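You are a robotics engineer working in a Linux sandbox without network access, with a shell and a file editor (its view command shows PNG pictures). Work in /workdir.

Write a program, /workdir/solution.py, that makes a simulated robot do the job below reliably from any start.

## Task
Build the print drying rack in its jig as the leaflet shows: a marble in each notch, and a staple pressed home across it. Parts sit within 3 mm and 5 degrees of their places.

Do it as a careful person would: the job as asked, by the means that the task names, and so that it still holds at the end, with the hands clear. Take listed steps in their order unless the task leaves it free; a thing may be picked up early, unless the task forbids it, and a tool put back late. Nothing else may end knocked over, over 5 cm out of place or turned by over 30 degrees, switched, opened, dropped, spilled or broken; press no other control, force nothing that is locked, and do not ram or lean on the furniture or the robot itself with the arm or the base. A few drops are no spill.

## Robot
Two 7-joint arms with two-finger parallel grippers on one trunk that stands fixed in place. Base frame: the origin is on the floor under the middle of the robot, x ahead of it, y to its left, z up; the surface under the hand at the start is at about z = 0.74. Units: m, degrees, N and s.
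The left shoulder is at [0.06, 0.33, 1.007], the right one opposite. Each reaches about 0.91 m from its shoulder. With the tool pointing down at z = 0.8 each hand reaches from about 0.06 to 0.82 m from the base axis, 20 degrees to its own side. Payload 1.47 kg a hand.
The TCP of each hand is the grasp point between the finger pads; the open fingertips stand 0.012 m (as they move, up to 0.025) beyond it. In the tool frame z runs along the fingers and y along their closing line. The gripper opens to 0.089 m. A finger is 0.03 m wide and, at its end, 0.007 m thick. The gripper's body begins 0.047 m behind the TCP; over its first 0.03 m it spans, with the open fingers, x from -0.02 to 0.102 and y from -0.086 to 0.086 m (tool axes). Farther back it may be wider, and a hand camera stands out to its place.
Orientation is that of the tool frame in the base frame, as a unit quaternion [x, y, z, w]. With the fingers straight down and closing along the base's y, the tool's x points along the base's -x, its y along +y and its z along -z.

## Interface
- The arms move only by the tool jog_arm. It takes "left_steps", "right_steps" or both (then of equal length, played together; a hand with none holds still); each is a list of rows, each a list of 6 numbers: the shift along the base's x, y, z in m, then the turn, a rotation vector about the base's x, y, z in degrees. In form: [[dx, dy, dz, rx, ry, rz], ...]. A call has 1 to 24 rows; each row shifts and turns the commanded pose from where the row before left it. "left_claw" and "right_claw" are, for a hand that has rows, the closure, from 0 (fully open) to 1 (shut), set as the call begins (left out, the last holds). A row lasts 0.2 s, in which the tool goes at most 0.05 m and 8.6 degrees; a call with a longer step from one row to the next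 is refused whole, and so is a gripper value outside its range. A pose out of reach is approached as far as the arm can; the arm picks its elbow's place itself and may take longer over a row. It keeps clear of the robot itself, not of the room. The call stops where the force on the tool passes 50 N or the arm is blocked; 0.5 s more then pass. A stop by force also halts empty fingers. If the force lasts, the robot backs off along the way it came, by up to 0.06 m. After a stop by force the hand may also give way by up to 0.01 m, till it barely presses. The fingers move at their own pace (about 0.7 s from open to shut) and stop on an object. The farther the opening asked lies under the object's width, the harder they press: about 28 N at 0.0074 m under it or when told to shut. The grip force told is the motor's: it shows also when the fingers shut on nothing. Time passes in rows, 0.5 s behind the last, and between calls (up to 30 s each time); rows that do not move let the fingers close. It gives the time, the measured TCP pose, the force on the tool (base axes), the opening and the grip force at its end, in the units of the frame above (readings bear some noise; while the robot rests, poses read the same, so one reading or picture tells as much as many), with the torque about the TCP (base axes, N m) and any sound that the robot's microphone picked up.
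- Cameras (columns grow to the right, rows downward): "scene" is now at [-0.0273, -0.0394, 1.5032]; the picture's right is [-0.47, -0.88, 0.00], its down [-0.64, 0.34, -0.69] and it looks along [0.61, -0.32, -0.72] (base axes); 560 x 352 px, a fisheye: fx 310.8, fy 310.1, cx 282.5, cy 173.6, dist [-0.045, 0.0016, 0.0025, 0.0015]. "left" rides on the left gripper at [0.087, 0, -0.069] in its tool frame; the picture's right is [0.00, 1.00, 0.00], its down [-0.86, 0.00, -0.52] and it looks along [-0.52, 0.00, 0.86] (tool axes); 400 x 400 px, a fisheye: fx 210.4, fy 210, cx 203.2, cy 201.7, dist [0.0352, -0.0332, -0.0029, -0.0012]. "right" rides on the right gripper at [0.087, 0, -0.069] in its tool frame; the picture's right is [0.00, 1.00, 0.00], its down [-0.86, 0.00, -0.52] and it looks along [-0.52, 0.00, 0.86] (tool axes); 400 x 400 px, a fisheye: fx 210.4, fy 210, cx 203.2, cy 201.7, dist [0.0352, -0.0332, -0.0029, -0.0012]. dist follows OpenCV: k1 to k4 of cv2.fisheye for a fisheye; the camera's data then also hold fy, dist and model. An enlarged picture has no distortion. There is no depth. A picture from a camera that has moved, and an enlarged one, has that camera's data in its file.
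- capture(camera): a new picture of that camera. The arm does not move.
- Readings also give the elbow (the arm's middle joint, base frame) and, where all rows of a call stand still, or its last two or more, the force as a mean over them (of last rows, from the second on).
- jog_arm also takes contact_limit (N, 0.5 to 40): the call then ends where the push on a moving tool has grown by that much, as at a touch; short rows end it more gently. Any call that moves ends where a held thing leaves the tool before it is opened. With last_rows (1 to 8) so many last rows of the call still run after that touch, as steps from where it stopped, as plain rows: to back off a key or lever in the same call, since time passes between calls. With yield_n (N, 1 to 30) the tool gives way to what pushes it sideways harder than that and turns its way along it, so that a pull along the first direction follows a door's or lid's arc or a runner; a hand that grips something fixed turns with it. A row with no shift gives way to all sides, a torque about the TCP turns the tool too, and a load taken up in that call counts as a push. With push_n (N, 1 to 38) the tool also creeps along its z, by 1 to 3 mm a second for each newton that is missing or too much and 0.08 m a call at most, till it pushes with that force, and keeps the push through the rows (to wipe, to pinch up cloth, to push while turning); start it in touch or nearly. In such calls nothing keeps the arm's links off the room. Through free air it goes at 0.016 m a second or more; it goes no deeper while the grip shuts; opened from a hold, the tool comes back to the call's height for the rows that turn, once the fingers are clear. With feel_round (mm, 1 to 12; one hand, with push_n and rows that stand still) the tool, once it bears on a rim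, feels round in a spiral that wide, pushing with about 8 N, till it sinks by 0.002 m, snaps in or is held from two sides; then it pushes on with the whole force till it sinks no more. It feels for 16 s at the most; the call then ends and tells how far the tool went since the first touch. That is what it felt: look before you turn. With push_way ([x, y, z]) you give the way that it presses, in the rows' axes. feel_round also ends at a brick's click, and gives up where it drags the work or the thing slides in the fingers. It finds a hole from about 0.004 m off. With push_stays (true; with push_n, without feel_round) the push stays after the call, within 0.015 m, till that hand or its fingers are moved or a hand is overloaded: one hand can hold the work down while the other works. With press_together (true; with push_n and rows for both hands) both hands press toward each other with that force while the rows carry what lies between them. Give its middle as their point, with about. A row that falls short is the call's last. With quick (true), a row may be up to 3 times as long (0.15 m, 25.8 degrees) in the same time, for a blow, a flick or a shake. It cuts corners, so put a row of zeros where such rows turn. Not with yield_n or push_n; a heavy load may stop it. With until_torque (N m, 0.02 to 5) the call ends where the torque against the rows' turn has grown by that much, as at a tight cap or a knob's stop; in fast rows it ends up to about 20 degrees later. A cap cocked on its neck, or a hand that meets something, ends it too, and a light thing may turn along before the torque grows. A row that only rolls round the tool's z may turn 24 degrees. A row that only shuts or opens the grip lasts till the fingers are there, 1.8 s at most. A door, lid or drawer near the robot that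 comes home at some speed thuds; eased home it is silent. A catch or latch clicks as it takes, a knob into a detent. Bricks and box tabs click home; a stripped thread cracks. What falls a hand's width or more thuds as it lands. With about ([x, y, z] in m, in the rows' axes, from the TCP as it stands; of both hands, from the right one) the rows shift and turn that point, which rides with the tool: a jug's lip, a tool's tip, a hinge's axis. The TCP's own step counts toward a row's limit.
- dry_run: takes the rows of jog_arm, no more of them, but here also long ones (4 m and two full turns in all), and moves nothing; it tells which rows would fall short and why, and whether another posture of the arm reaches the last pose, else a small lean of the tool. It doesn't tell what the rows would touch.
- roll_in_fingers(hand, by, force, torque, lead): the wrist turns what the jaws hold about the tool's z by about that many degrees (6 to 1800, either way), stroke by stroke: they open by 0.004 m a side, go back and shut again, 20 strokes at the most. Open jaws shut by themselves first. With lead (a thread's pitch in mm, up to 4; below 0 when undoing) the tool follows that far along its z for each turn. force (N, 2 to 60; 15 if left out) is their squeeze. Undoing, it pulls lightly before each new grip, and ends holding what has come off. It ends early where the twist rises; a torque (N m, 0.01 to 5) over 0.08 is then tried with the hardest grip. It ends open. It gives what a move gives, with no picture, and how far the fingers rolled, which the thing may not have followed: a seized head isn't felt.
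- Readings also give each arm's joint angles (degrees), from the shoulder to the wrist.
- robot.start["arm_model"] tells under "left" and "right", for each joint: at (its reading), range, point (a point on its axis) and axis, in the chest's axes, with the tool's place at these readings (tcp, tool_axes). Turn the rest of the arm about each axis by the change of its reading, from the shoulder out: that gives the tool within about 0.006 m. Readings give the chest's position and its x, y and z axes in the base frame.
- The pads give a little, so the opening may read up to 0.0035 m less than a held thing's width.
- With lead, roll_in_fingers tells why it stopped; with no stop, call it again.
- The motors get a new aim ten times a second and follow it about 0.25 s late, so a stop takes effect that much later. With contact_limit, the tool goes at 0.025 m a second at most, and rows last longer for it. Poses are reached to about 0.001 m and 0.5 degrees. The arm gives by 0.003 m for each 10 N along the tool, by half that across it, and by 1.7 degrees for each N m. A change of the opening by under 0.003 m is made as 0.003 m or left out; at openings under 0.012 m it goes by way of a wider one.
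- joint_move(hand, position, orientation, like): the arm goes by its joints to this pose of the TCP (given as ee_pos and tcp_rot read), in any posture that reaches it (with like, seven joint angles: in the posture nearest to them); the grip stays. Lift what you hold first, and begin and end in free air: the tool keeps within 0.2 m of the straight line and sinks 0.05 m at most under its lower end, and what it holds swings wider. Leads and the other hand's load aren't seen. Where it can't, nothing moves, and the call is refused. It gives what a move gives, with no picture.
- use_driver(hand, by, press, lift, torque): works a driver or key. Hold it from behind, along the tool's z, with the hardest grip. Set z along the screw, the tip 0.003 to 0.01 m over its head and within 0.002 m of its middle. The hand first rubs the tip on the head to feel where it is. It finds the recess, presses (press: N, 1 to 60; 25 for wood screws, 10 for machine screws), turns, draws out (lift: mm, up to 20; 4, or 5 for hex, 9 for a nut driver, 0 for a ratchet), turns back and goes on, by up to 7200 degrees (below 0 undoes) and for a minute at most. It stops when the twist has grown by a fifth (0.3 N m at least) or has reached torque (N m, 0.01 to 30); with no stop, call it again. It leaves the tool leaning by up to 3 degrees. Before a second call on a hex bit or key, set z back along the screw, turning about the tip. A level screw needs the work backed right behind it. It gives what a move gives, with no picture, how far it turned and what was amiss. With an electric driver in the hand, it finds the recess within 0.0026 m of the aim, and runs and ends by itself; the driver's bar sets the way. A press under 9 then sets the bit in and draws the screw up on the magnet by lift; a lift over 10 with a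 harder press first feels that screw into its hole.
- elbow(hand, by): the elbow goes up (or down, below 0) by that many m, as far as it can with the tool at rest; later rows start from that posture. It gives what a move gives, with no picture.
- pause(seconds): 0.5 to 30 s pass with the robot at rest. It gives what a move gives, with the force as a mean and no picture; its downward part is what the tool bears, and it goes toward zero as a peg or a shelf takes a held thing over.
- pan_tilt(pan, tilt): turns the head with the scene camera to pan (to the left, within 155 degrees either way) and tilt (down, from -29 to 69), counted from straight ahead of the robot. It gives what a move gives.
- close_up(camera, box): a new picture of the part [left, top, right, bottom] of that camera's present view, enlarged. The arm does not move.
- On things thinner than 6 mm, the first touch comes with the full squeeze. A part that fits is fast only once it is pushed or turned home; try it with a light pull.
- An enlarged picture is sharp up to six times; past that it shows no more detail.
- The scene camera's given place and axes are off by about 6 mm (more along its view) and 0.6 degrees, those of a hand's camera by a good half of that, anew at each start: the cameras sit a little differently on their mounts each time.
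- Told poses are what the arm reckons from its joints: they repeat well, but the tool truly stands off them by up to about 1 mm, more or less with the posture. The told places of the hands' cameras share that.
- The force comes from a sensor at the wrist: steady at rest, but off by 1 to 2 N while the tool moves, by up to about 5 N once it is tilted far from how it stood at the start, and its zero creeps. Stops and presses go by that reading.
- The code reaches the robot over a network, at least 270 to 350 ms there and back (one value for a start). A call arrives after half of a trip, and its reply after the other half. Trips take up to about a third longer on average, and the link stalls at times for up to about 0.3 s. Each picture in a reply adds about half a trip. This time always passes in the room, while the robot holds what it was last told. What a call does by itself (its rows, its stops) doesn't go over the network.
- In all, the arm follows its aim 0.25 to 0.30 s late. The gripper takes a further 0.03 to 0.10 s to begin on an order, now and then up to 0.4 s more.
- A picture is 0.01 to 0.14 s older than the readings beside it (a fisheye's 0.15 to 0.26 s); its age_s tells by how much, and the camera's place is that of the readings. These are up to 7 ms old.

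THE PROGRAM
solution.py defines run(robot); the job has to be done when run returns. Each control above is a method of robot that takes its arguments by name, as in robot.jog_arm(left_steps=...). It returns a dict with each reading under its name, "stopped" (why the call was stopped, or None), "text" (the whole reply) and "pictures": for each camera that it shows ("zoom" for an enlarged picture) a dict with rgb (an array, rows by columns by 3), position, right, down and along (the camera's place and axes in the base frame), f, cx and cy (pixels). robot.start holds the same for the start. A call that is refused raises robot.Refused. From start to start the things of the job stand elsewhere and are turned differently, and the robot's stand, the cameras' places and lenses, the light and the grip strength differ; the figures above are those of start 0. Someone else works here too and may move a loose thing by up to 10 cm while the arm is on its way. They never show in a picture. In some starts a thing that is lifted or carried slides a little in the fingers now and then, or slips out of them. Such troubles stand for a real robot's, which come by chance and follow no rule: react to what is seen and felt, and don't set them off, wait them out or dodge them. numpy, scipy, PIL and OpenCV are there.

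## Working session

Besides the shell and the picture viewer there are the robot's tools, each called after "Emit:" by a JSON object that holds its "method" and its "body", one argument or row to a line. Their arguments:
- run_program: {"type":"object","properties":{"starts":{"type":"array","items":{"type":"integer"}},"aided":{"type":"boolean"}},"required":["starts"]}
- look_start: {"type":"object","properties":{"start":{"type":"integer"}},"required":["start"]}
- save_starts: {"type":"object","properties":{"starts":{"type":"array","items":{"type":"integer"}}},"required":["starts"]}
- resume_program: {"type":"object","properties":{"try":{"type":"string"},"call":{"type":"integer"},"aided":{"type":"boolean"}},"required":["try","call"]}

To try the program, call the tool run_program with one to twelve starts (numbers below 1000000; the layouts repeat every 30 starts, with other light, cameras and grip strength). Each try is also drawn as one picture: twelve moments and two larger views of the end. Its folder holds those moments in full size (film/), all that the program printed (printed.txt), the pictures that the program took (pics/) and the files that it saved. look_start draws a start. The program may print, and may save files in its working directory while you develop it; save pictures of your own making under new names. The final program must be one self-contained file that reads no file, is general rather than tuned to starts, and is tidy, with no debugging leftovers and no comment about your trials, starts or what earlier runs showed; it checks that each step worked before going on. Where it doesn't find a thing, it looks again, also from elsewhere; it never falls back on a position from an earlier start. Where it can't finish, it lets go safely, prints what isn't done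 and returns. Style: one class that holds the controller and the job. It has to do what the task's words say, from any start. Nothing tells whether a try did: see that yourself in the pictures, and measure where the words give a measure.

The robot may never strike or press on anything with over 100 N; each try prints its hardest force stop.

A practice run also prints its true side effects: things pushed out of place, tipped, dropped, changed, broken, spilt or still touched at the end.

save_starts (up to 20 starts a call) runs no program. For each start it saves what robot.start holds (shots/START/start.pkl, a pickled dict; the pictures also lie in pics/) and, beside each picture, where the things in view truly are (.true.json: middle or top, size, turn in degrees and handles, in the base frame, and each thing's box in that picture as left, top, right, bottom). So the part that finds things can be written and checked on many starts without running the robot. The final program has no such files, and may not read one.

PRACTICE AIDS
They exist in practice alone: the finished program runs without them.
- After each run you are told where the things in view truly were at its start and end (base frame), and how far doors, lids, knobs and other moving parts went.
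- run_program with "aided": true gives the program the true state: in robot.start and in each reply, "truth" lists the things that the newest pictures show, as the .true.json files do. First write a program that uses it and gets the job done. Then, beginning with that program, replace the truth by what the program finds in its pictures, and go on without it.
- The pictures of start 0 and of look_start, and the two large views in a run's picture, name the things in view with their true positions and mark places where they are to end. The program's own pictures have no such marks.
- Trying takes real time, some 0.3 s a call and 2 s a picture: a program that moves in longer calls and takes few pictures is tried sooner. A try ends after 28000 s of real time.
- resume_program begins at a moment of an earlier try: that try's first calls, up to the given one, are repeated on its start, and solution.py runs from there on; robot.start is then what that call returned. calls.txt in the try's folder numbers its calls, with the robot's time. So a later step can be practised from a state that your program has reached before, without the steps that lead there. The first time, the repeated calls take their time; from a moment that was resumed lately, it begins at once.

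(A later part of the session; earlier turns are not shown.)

View /workdir/dev/c.png

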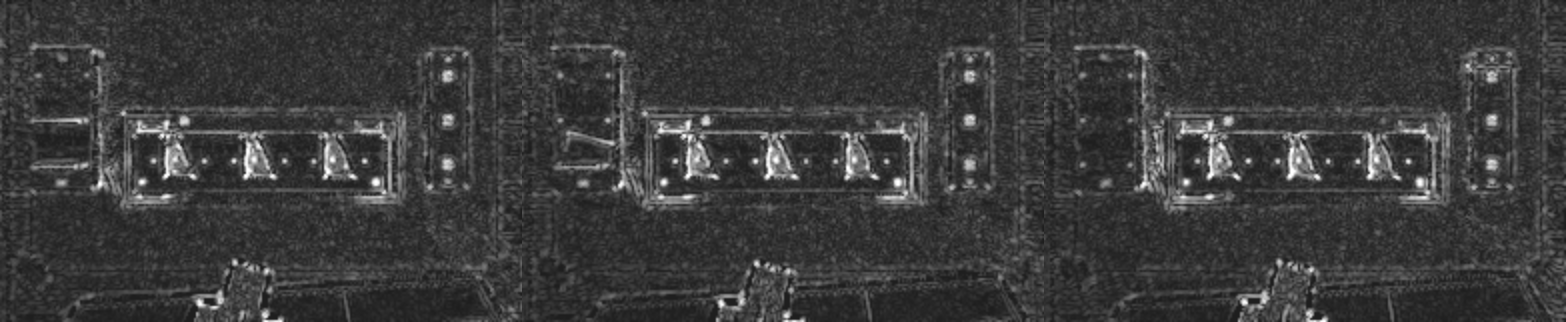

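```bash
cd /workdir/dev; wc -l p/*.py; cat p/1_geometry.py p/2_vision.py
```

```text
  218 p/1_geometry.py
  141 p/2_vision.py
  220 p/2b_outlines.py
  186 p/3_control.py
  429 p/4_job.py
 1194 total
"""Build the print drying rack: the rail into its jig, three marbles, three staples.

Lengths are in millimetres and angles in degrees; poses are 4 x 4 matrices. The frames of
the jig and of the rail have x along the rail, y away from the notches' mouths and z up.
The jig's origin lies on the table, the rail's in the middle of its top.
"""
from functools import lru_cache
from itertools import product

import cv2
import numpy as np
from numpy.linalg import inv, norm
from scipy.optimize import least_squares
from scipy.spatial.transform import Rotation

# The station, in the jig's frame. A box is its lowest and its highest corner.
TABLE = 740.0
TABLE_TOP = ((-900, -900, -30), (900, 900, 0))
PLATE_TOP = 9.0
PLATE = ((-145, -48, 0), (145, 48, PLATE_TOP))
FENCES = (((96.5, 28.5, 0), (120.5, 40.5, 21)), ((96.5, -40.5, 0), (120.5, -28.5, 21)),
          ((120.5, -40.5, 0), (134.5, 40.5, 21)))
SCREWS = np.array([(x, y, PLATE_TOP) for x in (-80, 80) for y in (-39.3, 39.3)])
WALL = ((293, -900, -900), (900, 900, 900))
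STAPLE_BLOCK = ((-33, -70, 0), (33, 70, 18))
DIMPLE_BLOCK = ((-20, -70, 0), (20, 70, 14))
BLOCK_PLACES = (-45, 0, 45)
LEAFLET = ((-212, -2, -30), (212, 60, 305))
LEAFLET_LEAN = 28

# The parts.
RAIL_WIDTH, RAIL_HEIGHT = 56.0, 26.0
RAIL = ((-120, -28, -RAIL_HEIGHT), (120, 28, 0))
RAIL_PIECES = (((-120, -28, -RAIL_HEIGHT), (120, 28, -22)), ((-120, 14, -22), (120, 28, 0)),
               *(((left, -28, -22), (right, 28, 0)) for left, right in ((-120, -91), (-64, -15), (12, 61), (88, 120))))
NOTCHES = (76, 0, -76)
NOTCH_OUTLINE = np.array([(-15, -28), (-2.3, -28), (16.8, 14), (-15, 14)])
HOLE_LINE = -3.0
LEG_SPAN = 48.0
MARBLE_RADIUS = 10.0
MARBLE_PLACE = np.array([-3.0, -2.0, -12.0])
STAPLE_WIDTH, LEG_LENGTH = 51.0, 19.5
STAPLE_TOP = 27.0

# The arm.
TRAVEL_HEIGHT = TABLE + 95
ELBOW_SWIVEL = 22
NEUTRAL_JOINTS = (-90, -30, 80, 120, 30, 60, 0)
JOINT_MARGIN = 6
HOVER = 60.0
LEFT_HAND_REST = (380, 270, 1060)
# Where the hand's camera sees the whole station: a place in the jig's frame, heading and lean.
OVERVIEWS = (((10, 10, 250), 285, 10), ((10, -20, 230), 285, 3), ((10, -50, 210), 285, -5),
             ((40, -40, 210), 0, 10), ((-40, -40, 210), 180, 10), ((0, -60, 210), 90, 10),
             ((0, -130, 190), 270, 10))
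CROWD = 60
ATTEMPTS, SETBACKS = 20, 7


def require(condition, trouble):
    if not condition:
        raise RuntimeError(trouble)


# ---------------------------------------------------------------- geometry

def shift(x=0.0, y=0.0, z=0.0):
    pose = np.eye(4)
    pose[:3, 3] = x, y, z
    return pose


def turn(x=0.0, y=0.0, z=0.0):
    """The pose that turns by a rotation vector."""
    pose = np.eye(4)
    pose[:3, :3] = cv2.Rodrigues(np.radians([x, y, z]))[0]
    return pose


def apply(pose, points):
    return np.asarray(points, float) @ pose[:3, :3].T + pose[:3, 3]


def origin(pose):
    return pose[:3, 3].copy()


def moved_to(pose, point):
    return shift(*(point - origin(pose))) @ pose


def raised_to(pose, height):
    return shift(z=max(0.0, height - pose[2, 3])) @ pose


def rotation_between(first, second):
    """The rotation vector, in base axes, that turns the first pose into the second."""
    return Rotation.from_matrix(second[:3, :3] @ first[:3, :3].T).as_rotvec(degrees=True)


def unit(vector):
    return vector / norm(vector, axis=-1, keepdims=True)


def pointing_down(heading, lean=0.0):
    """The tool with its camera toward heading, and its fingers swung that way by lean."""
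    return turn(z=heading) @ turn(x=180) @ turn(y=lean)


def distance(points, solids):
    """Each point's distance from the nearest solid: a pose, a box and a rounding radius."""
    nearest = np.full(np.shape(points)[:-1], np.inf)
    for pose, (low, high), rounding in solids:
        local = apply(inv(pose), points)
        beyond = np.maximum(low - local, local - high)
        gap = norm(np.maximum(beyond, 0), axis=-1) + np.minimum(beyond.max(axis=-1), 0)
        nearest = np.minimum(nearest, gap - rounding)
    return nearest


def known(solids):
    return [solid for solid in solids if solid[0] is not None]


def box_points(box, step):
    """Points spread over the faces of a box."""
    low, high = np.array(box, float)
    axes = [np.linspace(a, b, int(np.ceil((b - a) / step)) + 1) for a, b in zip(low, high)]
    points = np.array(list(product(*axes)))
    return points[((points == low) | (points == high)).any(axis=1)]


# ---------------------------------------------------------------- hand and arm

def fingertip(width):
    """How far the fingertips stand beyond the TCP; they swing on links 55 mm long."""
    return np.sqrt(55.0 ** 2 - (width / 2 - 8.9) ** 2) - 30.0


STAPLE_IN_HAND = shift(z=fingertip(STAPLE_WIDTH) - 7) @ inv(pointing_down(270))


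@lru_cache(maxsize=None)
def hand_points(width):
    """The outside of the gripper at an opening, in the tool frame."""
    pad, tip = width / 2, fingertip(width)
    half = np.vstack([box_points(box, step) for box, step in (
        (((-15, pad, tip - 12), (15, pad + 7, tip)), 4),
        (((-15, pad, tip - 40), (15, pad + 7, tip - 17)), 8),
        (((-9, pad + 7, tip - 40), (9, pad + 15, tip - 11)), 8),
        (((-15, pad, tip - 55), (15, pad + 22, tip - 38)), 15),
        (((-15, pad, tip - 75), (15, pad + 38, tip - 52)), 20),
        (((-20, 0, -80), (20, 58 + 0.7 * pad, -47)), 25),
        (((-40, 0, -160), (40, 52, -80)), 40),
        (((-60, 0, -125), (-40, 20, -83)), 25),
        (((62, 0, -110), (108, 24, -47)), 25),
        (((-50, 0, -200), (50, 50, -150)), 50))])
    return np.vstack([half, half * (1, -1, 1)])


def arm_model(start):
    told = start['arm_model']['right']
    tool = shift(*(1000 * np.array(told['tcp'])))
    tool[:3, :3] = np.transpose(told['tool_axes'])
    chest = shift(*(1000 * np.array(start['chest position'])))
    chest[:3, :3] = np.transpose(start['chest axes'])
    return {'chest': chest, 'tool': tool, 'point': 1000 * np.array(told['point']),
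            'axis': unit(np.array(told['axis'])), 'at': np.array(told['at']),
            'range': np.array(told['range'])}


def forward_kinematics(model, joints):
    """The tool's pose, and a point on each joint's axis with that axis."""
    chain, points, axes = model['chest'], [], []
    for point, axis, angle in zip(model['point'], model['axis'], joints - model['at']):
        points.append(apply(chain, point))
        axes.append(chain[:3, :3] @ axis)
        link = turn(*(axis * angle))
        link[:3, 3] = point - link[:3, :3] @ point
        chain = chain @ link
    return chain @ model['tool'], points, axes


def arm_gaps(points, axes, solids):
    """How far the housings of the elbow and the wrist stay from the solids."""
    centres = [points[3] - 80 * axes[3], points[4] - 55 * axes[5], points[4],
               points[6] - 95 * axes[6]]
    return distance(centres, solids) - (60, 50, 50, 48)


def elbow_swivel(points):
    """How far the elbow leans to the left of the line from the shoulder to the wrist."""
    reach = unit(points[4] - points[0])
    left = unit(np.array([-reach[1], reach[0], 0]))
    elbow = points[3] - points[0]
    return np.degrees(np.arctan2(elbow @ left, elbow @ np.cross(reach, left)))


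def inverse_kinematics(model, pose, solids):
    """Joint angles for a pose that keep the arm off the solids, or None."""
    def misfit(joints, limited):
        tool, points, axes = forward_kinematics(model, joints)
        return np.r_[3 * (origin(tool) - origin(pose)), 400 * (tool - pose)[:3, :3].ravel(),
                     2 * (joints - np.clip(joints, low, high))[:limited],
                     0.05 * (elbow_swivel(points) - ELBOW_SWIVEL),
                     0.2 * np.minimum(arm_gaps(points, axes, solids) - 25, 0)]

    low, high = model['range'].T + [[JOINT_MARGIN], [-JOINT_MARGIN]]
    joints = np.array(NEUTRAL_JOINTS, float)
    joints[6] = -rotation_between(forward_kinematics(model, joints)[0], pose)[2]
    joints = least_squares(misfit, joints, args=(6,), method='lm', ftol=1e-3, max_nfev=300).x
    joints[6] = (joints[6] + 180) % 360 - 180
    fit = least_squares(misfit, joints, args=(7,), method='lm', ftol=1e-3, max_nfev=300)
    _, points, axes = forward_kinematics(model, fit.x)
    reached = np.abs(fit.fun[:19]).max() < 2 and -5 < elbow_swivel(points) < 55
    return fit.x if reached and arm_gaps(points, axes, solids).min() > 8 else None


# ---------------------------------------------------------------- pictures

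def told_pose(picture):
    """The camera's pose as the robot tells it."""
    pose = shift(*(1000 * np.array(picture['position'])))
    axes = np.column_stack([picture['right'], picture['down'], picture['along']])
    pose[:3, :3] = Rotation.from_matrix(axes).as_matrix()
    return pose


def through_lens(view, points):
    """The pixels of points that are given in the camera's frame."""
    x, y, z = np.moveaxis(points, -1, 0)
    scale = 1 / np.maximum(z, 1)
    if 'dist' in view:
        off_axis = np.hypot(x, y) + 1e-6
        angle = np.arctan2(off_axis, z)
        scale = angle * np.polyval(np.float32([*view['dist'][::-1], 1]), angle ** 2) / off_axis
    return np.stack([x * scale * view['f'] + view['cx'],
                     y * scale * view.get('fy', view['f']) + view['cy']], axis=-1)


def project(view, points):
    return through_lens(view, apply(inv(view['pose']), points))


def in_picture(view, points):
    pixels = project(view, points)
    return ((pixels >= 0) & (pixels <= np.array(view['rgb'].shape[1::-1]) - 1)).all(axis=-1)


def seen_on(view, points, plane):
    """Where the camera's rays through the points meet the xy plane of a pose."""
    eye, normal = origin(view['pose']), plane[:3, 2]
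    rays = np.asarray(points) - eye
    return eye + rays * np.expand_dims((origin(plane) - eye) @ normal / (rays @ normal), -1)


def facing(view, point):
    """A frame at a point with its z along the camera's ray."""
    pose = shift(*point)
    ray = unit(point - origin(view['pose']))
    right = unit(np.cross(view['pose'][:3, 1], ray))
    pose[:3, :3] = np.column_stack([right, np.cross(ray, right), ray])
    return pose


def blurred(image, pixels):
    return cv2.GaussianBlur(image.astype(np.float32), (0, 0), pixels)


def flatten(view, plane, reach, step):
    """The picture drawn onto the xy plane of a pose, out to reach on either side."""
    columns, rows = (np.arange(-n, n + 1) * step for n in np.round(np.divide(reach, step)))
    x, y = np.meshgrid(columns, rows)
    pixels = project(view, apply(plane, np.dstack([x, y, 0 * x]))).astype(np.float32)
    middle = pixels[len(rows) // 2:, len(columns) // 2:]
    blur = max(0.6, 0.4 * norm(middle[1, 1] - middle[0, 0]))
    smooth = blurred(view['rgb'], blur)
    return cv2.remap(smooth, pixels, None, cv2.INTER_CUBIC, borderMode=cv2.BORDER_REPLICATE)


def log_colours(image):
    return np.log(np.maximum(image, 0).astype(np.float32) + 8)


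def looks(image):
    """Warmth, greenness and brightness: channels in which a cast is only an offset."""
    red, green, blue = cv2.split(log_colours(image))
    return cv2.merge([red - blue, 2 * (green - 0.65 * red - 0.35 * blue), 0.6 * green])


def paleness(image):
    """The blue channel, in which paper is far brighter than wood or the mat."""
    return image[..., 2].astype(np.float32)


def sketch(reach, patches):
    """A drawing of a thing on the mat from above; a patch is a colour and an outline."""
    fine = 4
    half = np.round(np.divide(reach, MAP_STEP)).astype(int)
    image = np.full((*(2 * half[::-1] + 1) * fine, 3), MAT_COLOUR, np.uint8)
    for colour, outline in patches:
        pixels = (np.array(outline) / MAP_STEP + half + 0.5) * fine - 0.5
        cv2.fillPoly(image, [pixels.round().astype(np.int32)], colour)
    return cv2.resize(image, None, fx=1 / fine, fy=1 / fine, interpolation=cv2.INTER_AREA)


def footprint(box):
    (left, near, _), (right, far, _) = box
    return np.array([(left, near), (right, near), (right, far), (left, far)])


def disc(x, y, radius):
    angles = np.radians(np.arange(0, 360, 15))
    return np.column_stack([x + radius * np.cos(angles), y + radius * np.sin(angles)])


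def find_sketch(view, drawing, plane, reach, yaws=(0,), channels=looks):
    """The pose within reach on a plane where the picture is most like a drawing, and how like."""
    size = norm(reach) + norm(drawing.shape[:2]) * MAP_STEP / 2
    image, drawing = channels(flatten(view, plane, (size, size), MAP_STEP)), channels(drawing)
    centre, best = (len(image) // 2,) * 2, (plane, -1.0)
    for yaw in yaws:
        turned = cv2.warpAffine(image, cv2.getRotationMatrix2D(centre, float(yaw), 1),
                                image.shape[:2], borderMode=cv2.BORDER_REPLICATE)
        likeness = cv2.matchTemplate(turned, drawing, cv2.TM_CCOEFF_NORMED)
        rows, columns = np.nonzero(likeness > max(best[1], 0.2))
        places = np.column_stack([columns - likeness.shape[1] // 2, rows - len(likeness) // 2, 0 * rows])
        places = apply(turn(z=yaw), places * MAP_STEP)
        scores = likeness[rows, columns] * (np.abs(places[:, :2]) <= reach).all(axis=1)
        if scores.max(initial=-1) > best[1]:
            best = plane @ shift(*places[scores.argmax()]) @ turn(z=yaw), scores.max()
    return best


def spots(image, plane, step, least):
    """The points of a plane where a flattened image has peaks above least, the highest first."""
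    size = int(20 / step) | 1
    rows, columns = np.nonzero((image == cv2.dilate(image, np.ones((size, size)))) & (image > least))
    points = np.column_stack([columns - image.shape[1] // 2, rows - len(image) // 2, 0 * rows])
    return apply(plane, step * points[np.argsort(-image[rows, columns])])


def blue_spots(view, plane, reach):
    """Where on a plane the picture shows something blue of a marble's size."""
    red, green, blue = cv2.split(log_colours(flatten(view, plane, reach, 1.0)))
    blueness = np.clip(np.minimum(blue - red, 2.5 * (blue - green)), 0, 0.8)
    return spots(blurred(blueness, 5) - blurred(blueness, 14), plane, 1.0, 0.12)


MAP_STEP = 2.0
MAT_COLOUR, WOOD, SHADED_WOOD = (70, 76, 73), (170, 130, 80), (55, 40, 25)
GREEN, PAPER, STEEL = (55, 88, 60), (210, 210, 200), (150, 145, 130)
JIG_SKETCH = sketch((157, 60), [(WOOD, footprint(PLATE))]
                    + [(GREEN, side * footprint(fence)) for fence in FENCES for side in (-1, 1)])
RAIL_SKETCH = sketch((130, 38), [(WOOD, footprint(RAIL))]
                     + [(SHADED_WOOD, NOTCH_OUTLINE + (notch, 0)) for notch in NOTCHES])
LEAFLET_SKETCH = sketch((260, 16), [(PAPER, footprint(((-210, 0, 0), (210, 40, 0))))])
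```

```bash
cd /workdir/dev; cat p/2b_outlines.py p/3_control.py
```

```text
# ---------------------------------------------------------------- outlines

def edges(corners, radius=0.0, step=4.0):
    """A line through corners as an outline: rows of a point, a direction and a rounding radius."""
    rows = []
    for start, end in zip(np.array(corners[:-1], float), corners[1:]):
        count = int(np.ceil(norm(end - start) / step))
        rows += [np.r_[start + (end - start) * (i + 0.5) / count, unit(end - start), radius]
                 for i in range(count)]
    return np.array(rows)


def ring(centre, radius, count, rounding=0.0):
    angles = np.linspace(0, 2 * np.pi, count, endpoint=False)
    outward = np.column_stack([np.cos(angles), np.sin(angles), np.zeros(count)])
    return np.column_stack([centre + radius * outward, np.cross(outward, (0, 0, 1)),
                            np.full(count, rounding)])


def edge_field(view):
    """Each pixel's edge, as a vector at twice its angle whose length tells how sharp it is."""
    image = view['rgb'].astype(np.float32)
    detail = blurred(image, 0.8) - 0.8 * blurred(image, 2.5)
    along = cv2.Sobel(detail, -1, 0, 1) - 1j * cv2.Sobel(detail, -1, 1, 0)
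    energy = (np.abs(along) ** 2).sum(axis=2)
    field = (along ** 2).sum(axis=2) / (blurred(energy, 3) + 3 * np.median(energy) + 0.01)
    field /= (np.abs(field) + 1e-3) ** 0.4
    return np.dstack([field.real, field.imag]).astype(np.float32)


def outline_pixels(view, outline, poses):
    """Where an outline lies in a picture at each of the poses, and which way it runs there."""
    local = (inv(view['pose']) @ poses)[:, :3].astype(np.float32)
    outline = outline.astype(np.float32)
    axes = local[:, :, :3].transpose(0, 2, 1)
    points, ways = outline[:, :3] @ axes + local[:, None, :, 3], outline[:, 3:6] @ axes
    if outline[:, 6].any():
        points += outline[:, 6:] * unit(np.cross(ways, points))
    pixels = through_lens(view, points)
    return pixels, through_lens(view, points + ways) - pixels


def agreement(view, field, outline, poses):
    """How well each row of an outline lies on an edge of the picture, at each of the poses."""
    pixels, ways = outline_pixels(view, outline, poses)
    seen = cv2.remap(field, pixels, None, cv2.INTER_LINEAR).view(np.complex64)[..., 0]
    ways = ways.view(np.complex64)[..., 0] + 1e-6
    return (seen * ways.conj() / ways).real


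def evolve(merit, tries, slack, random):
    """Differential evolution within plus and minus slack; the survivors, the best first."""
    merits = merit(tries)
    for _ in range(18):
        best = np.argsort(-merits)[:CROWD]
        tries, merits = tries[best], merits[best]
        leader, one, other = (tries[random.integers(n, size=CROWD)] for n in (CROWD // 4, CROWD, CROWD))
        rivals = tries + random.uniform(0.3, 1, (CROWD, 1)) * (leader - tries + one - other)
        rivals = np.clip(rivals, -slack, slack)
        theirs = merit(rivals)
        tries[theirs > merits] = rivals[theirs > merits]
        merits = np.maximum(merits, theirs)
    return tries[np.argsort(-merits)], merits.max()


def fit_outline(views, outline, guess, slack, searches=1):
    """The pose near a guess at which an outline agrees best with the pictures, and how well.

    slack bounds the shifts along and the turns about the guess's axes. Each search runs on
    edges that are blurred at first and sharp at the end.
    """
    def poses(changes):
        moves = np.tile(np.eye(4), (len(changes), 1, 1))
        moves[:, :3, 3] = changes[:, :3]
        moves[:, :3, :3] = Rotation.from_euler('xyz', changes[:, 3:], degrees=True).as_matrix()
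        return guess @ moves

    def merit(changes):
        placed = poses(changes)
        return np.mean([agreement(view, field, outline, placed).mean(axis=1)
                        for view, field in zip(views, fields)], axis=0)

    random, slack, fits = np.random.default_rng(0), np.array(slack, float), []
    sharp = [edge_field(view) for view in views]
    scales = [view['f'] / norm(origin(view['pose']) - origin(guess)) for view in views]
    lever = np.r_[1, 1, 1, np.radians([norm(np.cross(outline[:, :3], axis), axis=1).mean() + 1
                                       for axis in np.eye(3)])]
    widest = min((slack * lever).max() / 6, 3)
    for search in range(searches):
        changes = slack * random.triangular(-1, 0, 1, (15 * CROWD, 6))
        for blur in np.geomspace(widest / (1 + search % 3), 0.3 / max(scales), 4):
            fields = [blurred(field, blur * scale) for field, scale in zip(sharp, scales)]
            jitter = np.repeat(changes[:CROWD], 3, axis=0) + random.normal(0, blur / lever, (3 * CROWD, 6))
            changes = np.clip(np.vstack([changes[CROWD:], changes[:CROWD:6], jitter]), -slack, slack)
            changes, best = evolve(merit, changes, slack, random)
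        fits.append((poses(changes)[0], best))
    return best_fit(fits)


def best_fit(fits):
    return max(fits, key=lambda fit: fit[1])


def solve_mount(finger_sights, tool, jig_sights, jig):
    """The camera's error on its mount and the jig's pose that make all the sights agree.

    The fingers' sights were taken with the tool at the given pose.
    """
    def poses(values):
        return shift(*values[:3]) @ turn(*values[3:6]), jig @ shift(*values[6:9]) @ turn(z=values[9])

    def misfit(values):
        mount_error, placed = poses(values)
        errors = [values[:9] / (30, 30, 30, 4, 4, 4, 300, 300, 5)]
        for frame, sights in ((tool, finger_sights), (placed, jig_sights)):
            for picture, points, pixels in sights:
                view = dict(picture, pose=told_pose(picture) @ mount_error)
                off = (project(view, apply(frame, points)) - pixels) / view['f']
                errors.append(200 * off.ravel() / np.sqrt(len(points)))
        return np.concatenate(errors)

    return poses(least_squares(misfit, np.zeros(10)).x)


def rim(corners, height, step=8.0):
    return edges([(x, y, height) for x, y in [*corners, corners[0]]], step=step)


def finger_outline(width):
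    """The edges of both fingers that the hand's camera sees, in the tool frame."""
    lines = (([(14.4, 7.4, -21), (14.4, 7.4, -1)], 2), ([(14.4, 7.4, -1), (14.4, 1.7, -1)], 0.8),
             ([(13.2, 1.7, -1.6), (13.2, -0.1, -1.6)], 0.9),
             ([(13.2, -0.1, -1.6), (-14.4, -0.1, -1.6), (-14.4, -0.1, -25)], 2),
             ([(8.4, 9, -12.6), (8.4, 13.4, -12.6)], 0.9), ([(8.4, 13.4, -12.6), (8.4, 13.4, -27)], 2))
    return np.vstack([edges(np.add(line, (0, width / 2, fingertip(width))) * (1, side, 1), step=step)
                      for line, step in lines for side in (-1, 1)])


def rail_outline():
    near = [(-120, -28), *np.vstack([NOTCH_OUTLINE[[0, 3, 2, 1]] + (x, 0) for x in sorted(NOTCHES)])]
    return np.vstack([rim([*near, (120, -28), (120, 28), (-120, 28)], 0)]
                     + [ring((x, 17, 0), 3.5, 12) for x in (-111, 111)]
                     + [HOLES_OUTLINE + (x, HOLE_LINE, 0, 0, 0, 0, 0) for x in NOTCHES])


def staple_outline():
    """The staple with its origin in the middle of its bar and its legs down."""
    bend = [(22.5 + 1.5 * np.sin(a), 0, 1.5 * np.cos(a) - 1.5) for a in np.linspace(0, np.pi / 2, 7)]
    tip = (24, 0, -LEG_LENGTH)
    lines = (([(0, 0, 0), *bend], 4), ([bend[-1], tip], 1.5))
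    half = np.vstack([edges(line, radius, step) for line, step in lines for radius in (-1.5, 1.5)]
                     + [ring(tip, 1.5, 24)])
    return np.vstack([half, half * (-1, 1, 1, -1, 1, 1, 1)])


STAPLE_OUTLINE = staple_outline()
MARBLE_OUTLINE = ring((0, 0, 0), 0, 72, MARBLE_RADIUS)
HOLES_OUTLINE = np.vstack([ring((x, 0, 0), 1.95, 16) for x in (-24, 24)])
FENCE_RIM = np.array([(100, 40.4, 17), (134.4, 40.4, 17), (134.4, -40.4, 17), (100, -40.4, 17)])
JIG_OUTLINE = np.vstack([rim(footprint(PLATE), PLATE_TOP - 1, 6)] + [ring(at, 3.7, 12) for at in SCREWS]
                        + [edges(FENCE_RIM * (side, 1, 1), step=6) for side in (-1, 1)])
RAIL_OUTLINE = rail_outline()
NOTCH_RIM = np.vstack([edges([(x, y - HOLE_LINE, 0) for x, y in NOTCH_OUTLINE[[0, 3, 2, 1]]], step=3),
                       HOLES_OUTLINE])
BAR_OUTLINE = np.vstack([edges([(-21, 0, 0), (21, 0, 0)], radius, 3) for radius in (-1.5, 1.5)])
DIMPLE_BLOCK_OUTLINE = np.vstack([rim(footprint(DIMPLE_BLOCK), 14, 4)]
                                 + [ring((0, y, 14), 6, 16) for y in BLOCK_PLACES])
STAPLE_BLOCK_OUTLINE = np.vstack([rim(footprint(STAPLE_BLOCK), 18, 4)]
                                 + [BAR_OUTLINE + (0, y, STAPLE_TOP - 1.5, 0, 0, 0, 0) for y in BLOCK_PLACES])
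LEAFLET_OUTLINE = edges(apply(turn(x=-LEAFLET_LEAN), [(-210, 0, 150), (-210, 0, 0), (210, 0, 0), (210, 0, 150)]), step=6)


# ---------------------------------------------------------------- finding the parts

def sight(view, outline, frame, slack, least):
    """An outline's points in view, and the pixels at which the picture shows them."""
    pose, merit = fit_outline([view], outline, frame, slack, 6)
    require(merit > least, 'the picture does not show what it should')
    points = outline[in_picture(view, apply(pose, outline[:, :3])), :3]
    return view, points, project(view, apply(pose, points))


def find_leaflet(view, jig):
    foot, likeness = find_sketch(view, LEAFLET_SKETCH, jig @ shift(y=150), (130, 120), range(-30, 31, 3), paleness)
    require(likeness > 0.4, 'the leaflet was not found')
    return fit_outline([view], LEAFLET_OUTLINE, foot, (100, 15, 0, 0, 0, 5), 3)[0] @ turn(x=-LEAFLET_LEAN)


def find_block(view, outline, beside):
    pose, merit = fit_outline([view], outline, beside, (35, 35, 0, 0, 0, 3), 3)
    require(merit > 0.65, 'a block beside the jig was not found')
    return pose


def find_rail(view, jig):
    """The rail's pose, or None. It may lie either way round, and tilted on something."""
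    found, _ = find_sketch(view, RAIL_SKETCH, jig @ shift(0, -50, RAIL_HEIGHT + 4), (240, 200), range(0, 360, 6))
    fits = [fit_outline([view], RAIL_OUTLINE, guess @ turn(z=yaw), (20, 20, 20, 25, 8, 8), 3)
            for guess in (found, jig @ shift(z=PLATE_TOP + RAIL_HEIGHT + 4)) for yaw in (0, 180)]
    pose, merit = best_fit(fits)
    return pose if merit > 0.9 else None


def find_marble(view, point, reach):
    """The centre of a marble that the picture shows within reach of a point, or None."""
    guesses = [point, *blue_spots(view, facing(view, point), (reach + 20, reach + 20))]
    fits = [fit_outline([view], MARBLE_OUTLINE, facing(view, guess), (8, 8, depth, 0, 0, 0))
            for guess in guesses if norm(guess - point) < reach for depth in (5, 25)]
    pose, merit = best_fit(fits)
    return origin(pose) if merit > 0.8 else None


def resting_place(view, marble, solids):
    """The place on the camera's ray through a marble at which it can rest on one of the solids."""
    places = [(seen_on(view, marble, solid[0] @ shift(z=solid[1][1][2] + MARBLE_RADIUS)), solid) for solid in solids]
    places = [place for place, solid in places
              if distance(place, [solid]) < MARBLE_RADIUS + 0.2 and distance(place, solids) > MARBLE_RADIUS - 4]
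    return min(places, key=lambda place: norm(place - marble), default=marble)


class RackBuilder:
    """Drives the right arm through the steps of the leaflet, checking each of them."""

    def __init__(self, robot):
        self.robot = robot
        self.reading = dict(robot.start)
        self.arm = arm_model(robot.start)
        self.lens = robot.start['pictures']['right']
        self.camera = inv(self.tool) @ told_pose(self.lens)
        self.mount_error = np.eye(4)
        self.aim = self.tool
        self.jig = self.rail = self.leaflet = self.staple_block = self.dimple_block = None
        self.marbles = []
        self.stocked, self.fitted = [], []
        self.load = np.empty((0, 3))
        self.snaps = 0

    # ------------------------------------------------------------ readings

    def send(self, control, **arguments):
        reply = getattr(self.robot, control)(**arguments)
        self.reading.update(reply)
        if reply.get('stopped'):
            self.aim = self.tool
        self.snaps += any(line.startswith('heard') and 'snap' in line
                          for line in reply['text'].splitlines())
        return reply

    @property
    def tool(self):
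        pose = shift(*(1000 * np.array(self.reading['right_ee_pos'])))
        pose[:3, :3] = Rotation.from_quat(self.reading['right_tcp_rot']).as_matrix()
        return pose

    @property
    def width(self):
        return 1000 * self.reading['right_width']

    @property
    def force(self):
        return np.array(self.reading['right_wrist_force'])

    def holds(self, width):
        return -4.5 < self.width - width < 2.5

    # ------------------------------------------------------------ room to move

    def walls(self):
        """The tall solids."""
        return known([(self.jig, WALL, 0), (self.leaflet, LEAFLET, 0)])

    def fixtures(self):
        """The low solids that stay where they are."""
        fences = [(self.jig @ turn(z=yaw), fence, 0) for fence in FENCES for yaw in (0, 180)]
        return known([(self.jig, PLATE, 0), *fences, (self.staple_block, STAPLE_BLOCK, 0),
                      (self.dimple_block, DIMPLE_BLOCK, 0)])

    def supports(self):
        """The solids that a small thing may lie on."""
        pieces = known([(self.rail, piece, 0) for piece in RAIL_PIECES])
        return [(self.jig, TABLE_TOP, 0), *self.fixtures(), *pieces]

    def staples(self):
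        """The staples that stand in their block or in the rail."""
        return [(staple, ((-24, 0, -9), (24, 0, 0)), 1.5) for staple in self.stocked + self.fitted]

    def obstacles(self):
        solids = self.walls() + self.fixtures() + self.staples() + known([(self.rail, RAIL, 0)])
        return solids + [(shift(*marble), np.zeros((2, 3)), MARBLE_RADIUS) for marble in self.marbles]

    def posture(self, pose):
        return inverse_kinematics(self.arm, pose, self.walls())

    def way_is_clear(self, goal):
        """Whether the hand, its load and the arm stay clear on the way to these joint angles."""
        start, solids = np.array(self.reading['right_joint angles']), self.obstacles()
        body, gaps = np.vstack([hand_points(round(self.width)), self.load]), []
        for joints in np.linspace(start, goal, 8 + int(np.abs(goal - start).max() / 5)):
            tool, points, axes = forward_kinematics(self.arm, joints)
            placed = apply(tool, body)
            gaps.append(min(distance(placed, solids).min(), placed[:, 2].min() - TABLE - 15,
                            arm_gaps(points, axes, solids).min()))
        return gaps[-1] > 3 and min(gaps) >= min(14, gaps[0] - 2, gaps[-1] - 2)

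    # ------------------------------------------------------------ motion

    def jog(self, rows, **options):
        """Play rows of shifts and turns; tells whether they ran to their end."""
        for row in rows:
            self.aim = moved_to(turn(*row[3:]) @ self.aim, origin(self.aim) + row[:3])
        steps = np.array(rows, float) / (1000, 1000, 1000, 1, 1, 1)
        return not self.send('jog_arm', right_steps=steps.tolist(), **options)['stopped']

    def set_fingers(self, width):
        if abs(width - self.width) > 1:
            self.jog(np.zeros((2, 6)), right_claw=float(np.clip(1 - width / 89, 0, 1)))

    def slide(self, goal, speed=60.0, touch=None):
        """Go straight to a pose nearby; with touch, stop at a push of that many newtons."""
        way = np.r_[origin(goal) - origin(self.aim), rotation_between(self.aim, goal)]
        count = int(np.clip(np.ceil(max(norm(way[:3]) / (0.2 * speed), norm(way[3:]) / 4)), 1, 23))
        options = {} if touch is None else {'contact_limit': touch}
        return self.jog([way / count] * count + [np.zeros(6)], **options)

    def approach(self, grasp, thing):
        """Bring the open fingers round a thing."""
        self.slide(grasp, 25, touch=4)
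        require(norm(origin(self.tool) - origin(grasp)) < 3, f'the fingers met something beside {thing}')

    def rise(self, height, speed=60.0):
        return self.slide(shift(z=height) @ self.tool, speed)

    def swing(self, pose):
        """Go to a pose by the joints, if the way is clear."""
        joints = self.posture(pose)
        if joints is None or not self.way_is_clear(joints):
            return False
        try:
            reply = self.send('joint_move', hand='right', position=(origin(pose) / 1000).tolist(),
                              orientation=Rotation.from_matrix(pose[:3, :3]).as_quat().tolist(),
                              like=joints.tolist())
        except self.robot.Refused:
            return False
        require(not reply['stopped'], 'the arm was stopped on its way')
        self.aim = pose
        return True

    def travel(self, goal):
        """Go to a pose in free air, if need be by way of the open space in front of the jig."""
        if self.swing(goal):
            return
        height = max(TRAVEL_HEIGHT, min(self.tool[2, 3], goal[2, 3]))
        if self.tool[2, 3] < height - 2:
            require(self.slide(raised_to(self.tool, height)), 'the arm was stopped on its way up')
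        hub = apply(self.jig, (-30, -80, height - TABLE))
        route = [moved_to(self.tool, hub), moved_to(goal, hub), raised_to(goal, height), goal]
        while route:
            reached = next((i for i in reversed(range(len(route))) if self.swing(route[i])), None)
            require(reached is not None, 'the arm has no clear way')
            route = route[reached + 1:]

    def best_pose(self, choices, widths, solids, least=1.0):
        """The best of the (cost, pose) choices that is in reach and leaves the hand room, or None."""
        body = np.vstack([hand_points(width) for width in widths])
        share = np.where(body[:, 2] < -20, 0.5, 1.0)
        best, lowest = None, np.inf
        for cost, pose in sorted(choices, key=lambda choice: choice[0]):
            if cost >= lowest:
                break
            if distance(apply(pose, body[::13]), solids).min() < least:
                continue
            room = min(10, (distance(apply(pose, body), solids) * share).min())
            if room >= least and cost + 40 / room - 4 < lowest:
                if all(self.posture(pose @ shift(z=-back)) is not None for back in (0, HOVER)):
                    best, lowest = pose, cost + 40 / room - 4
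        return best

    def let_go(self):
        """Set down whatever the hand holds, and draw the hand back."""
        if self.reading['right_grip_force'] > 5 and self.width > 1.5:
            self.slide(shift(z=TABLE - self.tool[2, 3]) @ self.tool, 25, touch=4)
            self.set_fingers(self.width + 8)
        self.load = np.empty((0, 3))
        if self.tool[2, 3] < TRAVEL_HEIGHT - 10:
            self.slide(self.tool @ shift(z=self.tool[2, 3] - TRAVEL_HEIGHT))

    # ------------------------------------------------------------ looking

    def view_of(self, picture):
        return dict(picture, pose=told_pose(picture) @ self.mount_error)

    def look(self):
        """A wide picture from the hand."""
        return self.view_of(self.robot.capture(camera='right')['pictures']['right'])

    def look_at(self, points, margin):
        """An enlarged picture from the hand that shows the points with a margin round them."""
        wide = dict(self.lens, pose=self.tool @ self.camera @ self.mount_error)
        around = np.reshape(points, (-1, 1, 3)) + margin * np.vstack([np.eye(3), -np.eye(3)])
        pixels = project(wide, around.reshape(-1, 3))
        size = np.array(wide['rgb'].shape[1::-1])
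        half = np.clip(np.ptp(pixels, axis=0).max(), size.min() / 6, size.min() * 0.7) / 2
        middle = np.clip((pixels.min(axis=0) + pixels.max(axis=0)) / 2, half, size - half)
        box = np.r_[middle - half, middle + half].round().astype(int).tolist()
        return self.view_of(self.robot.close_up(camera='right', box=box)['pictures']['zoom'])
```

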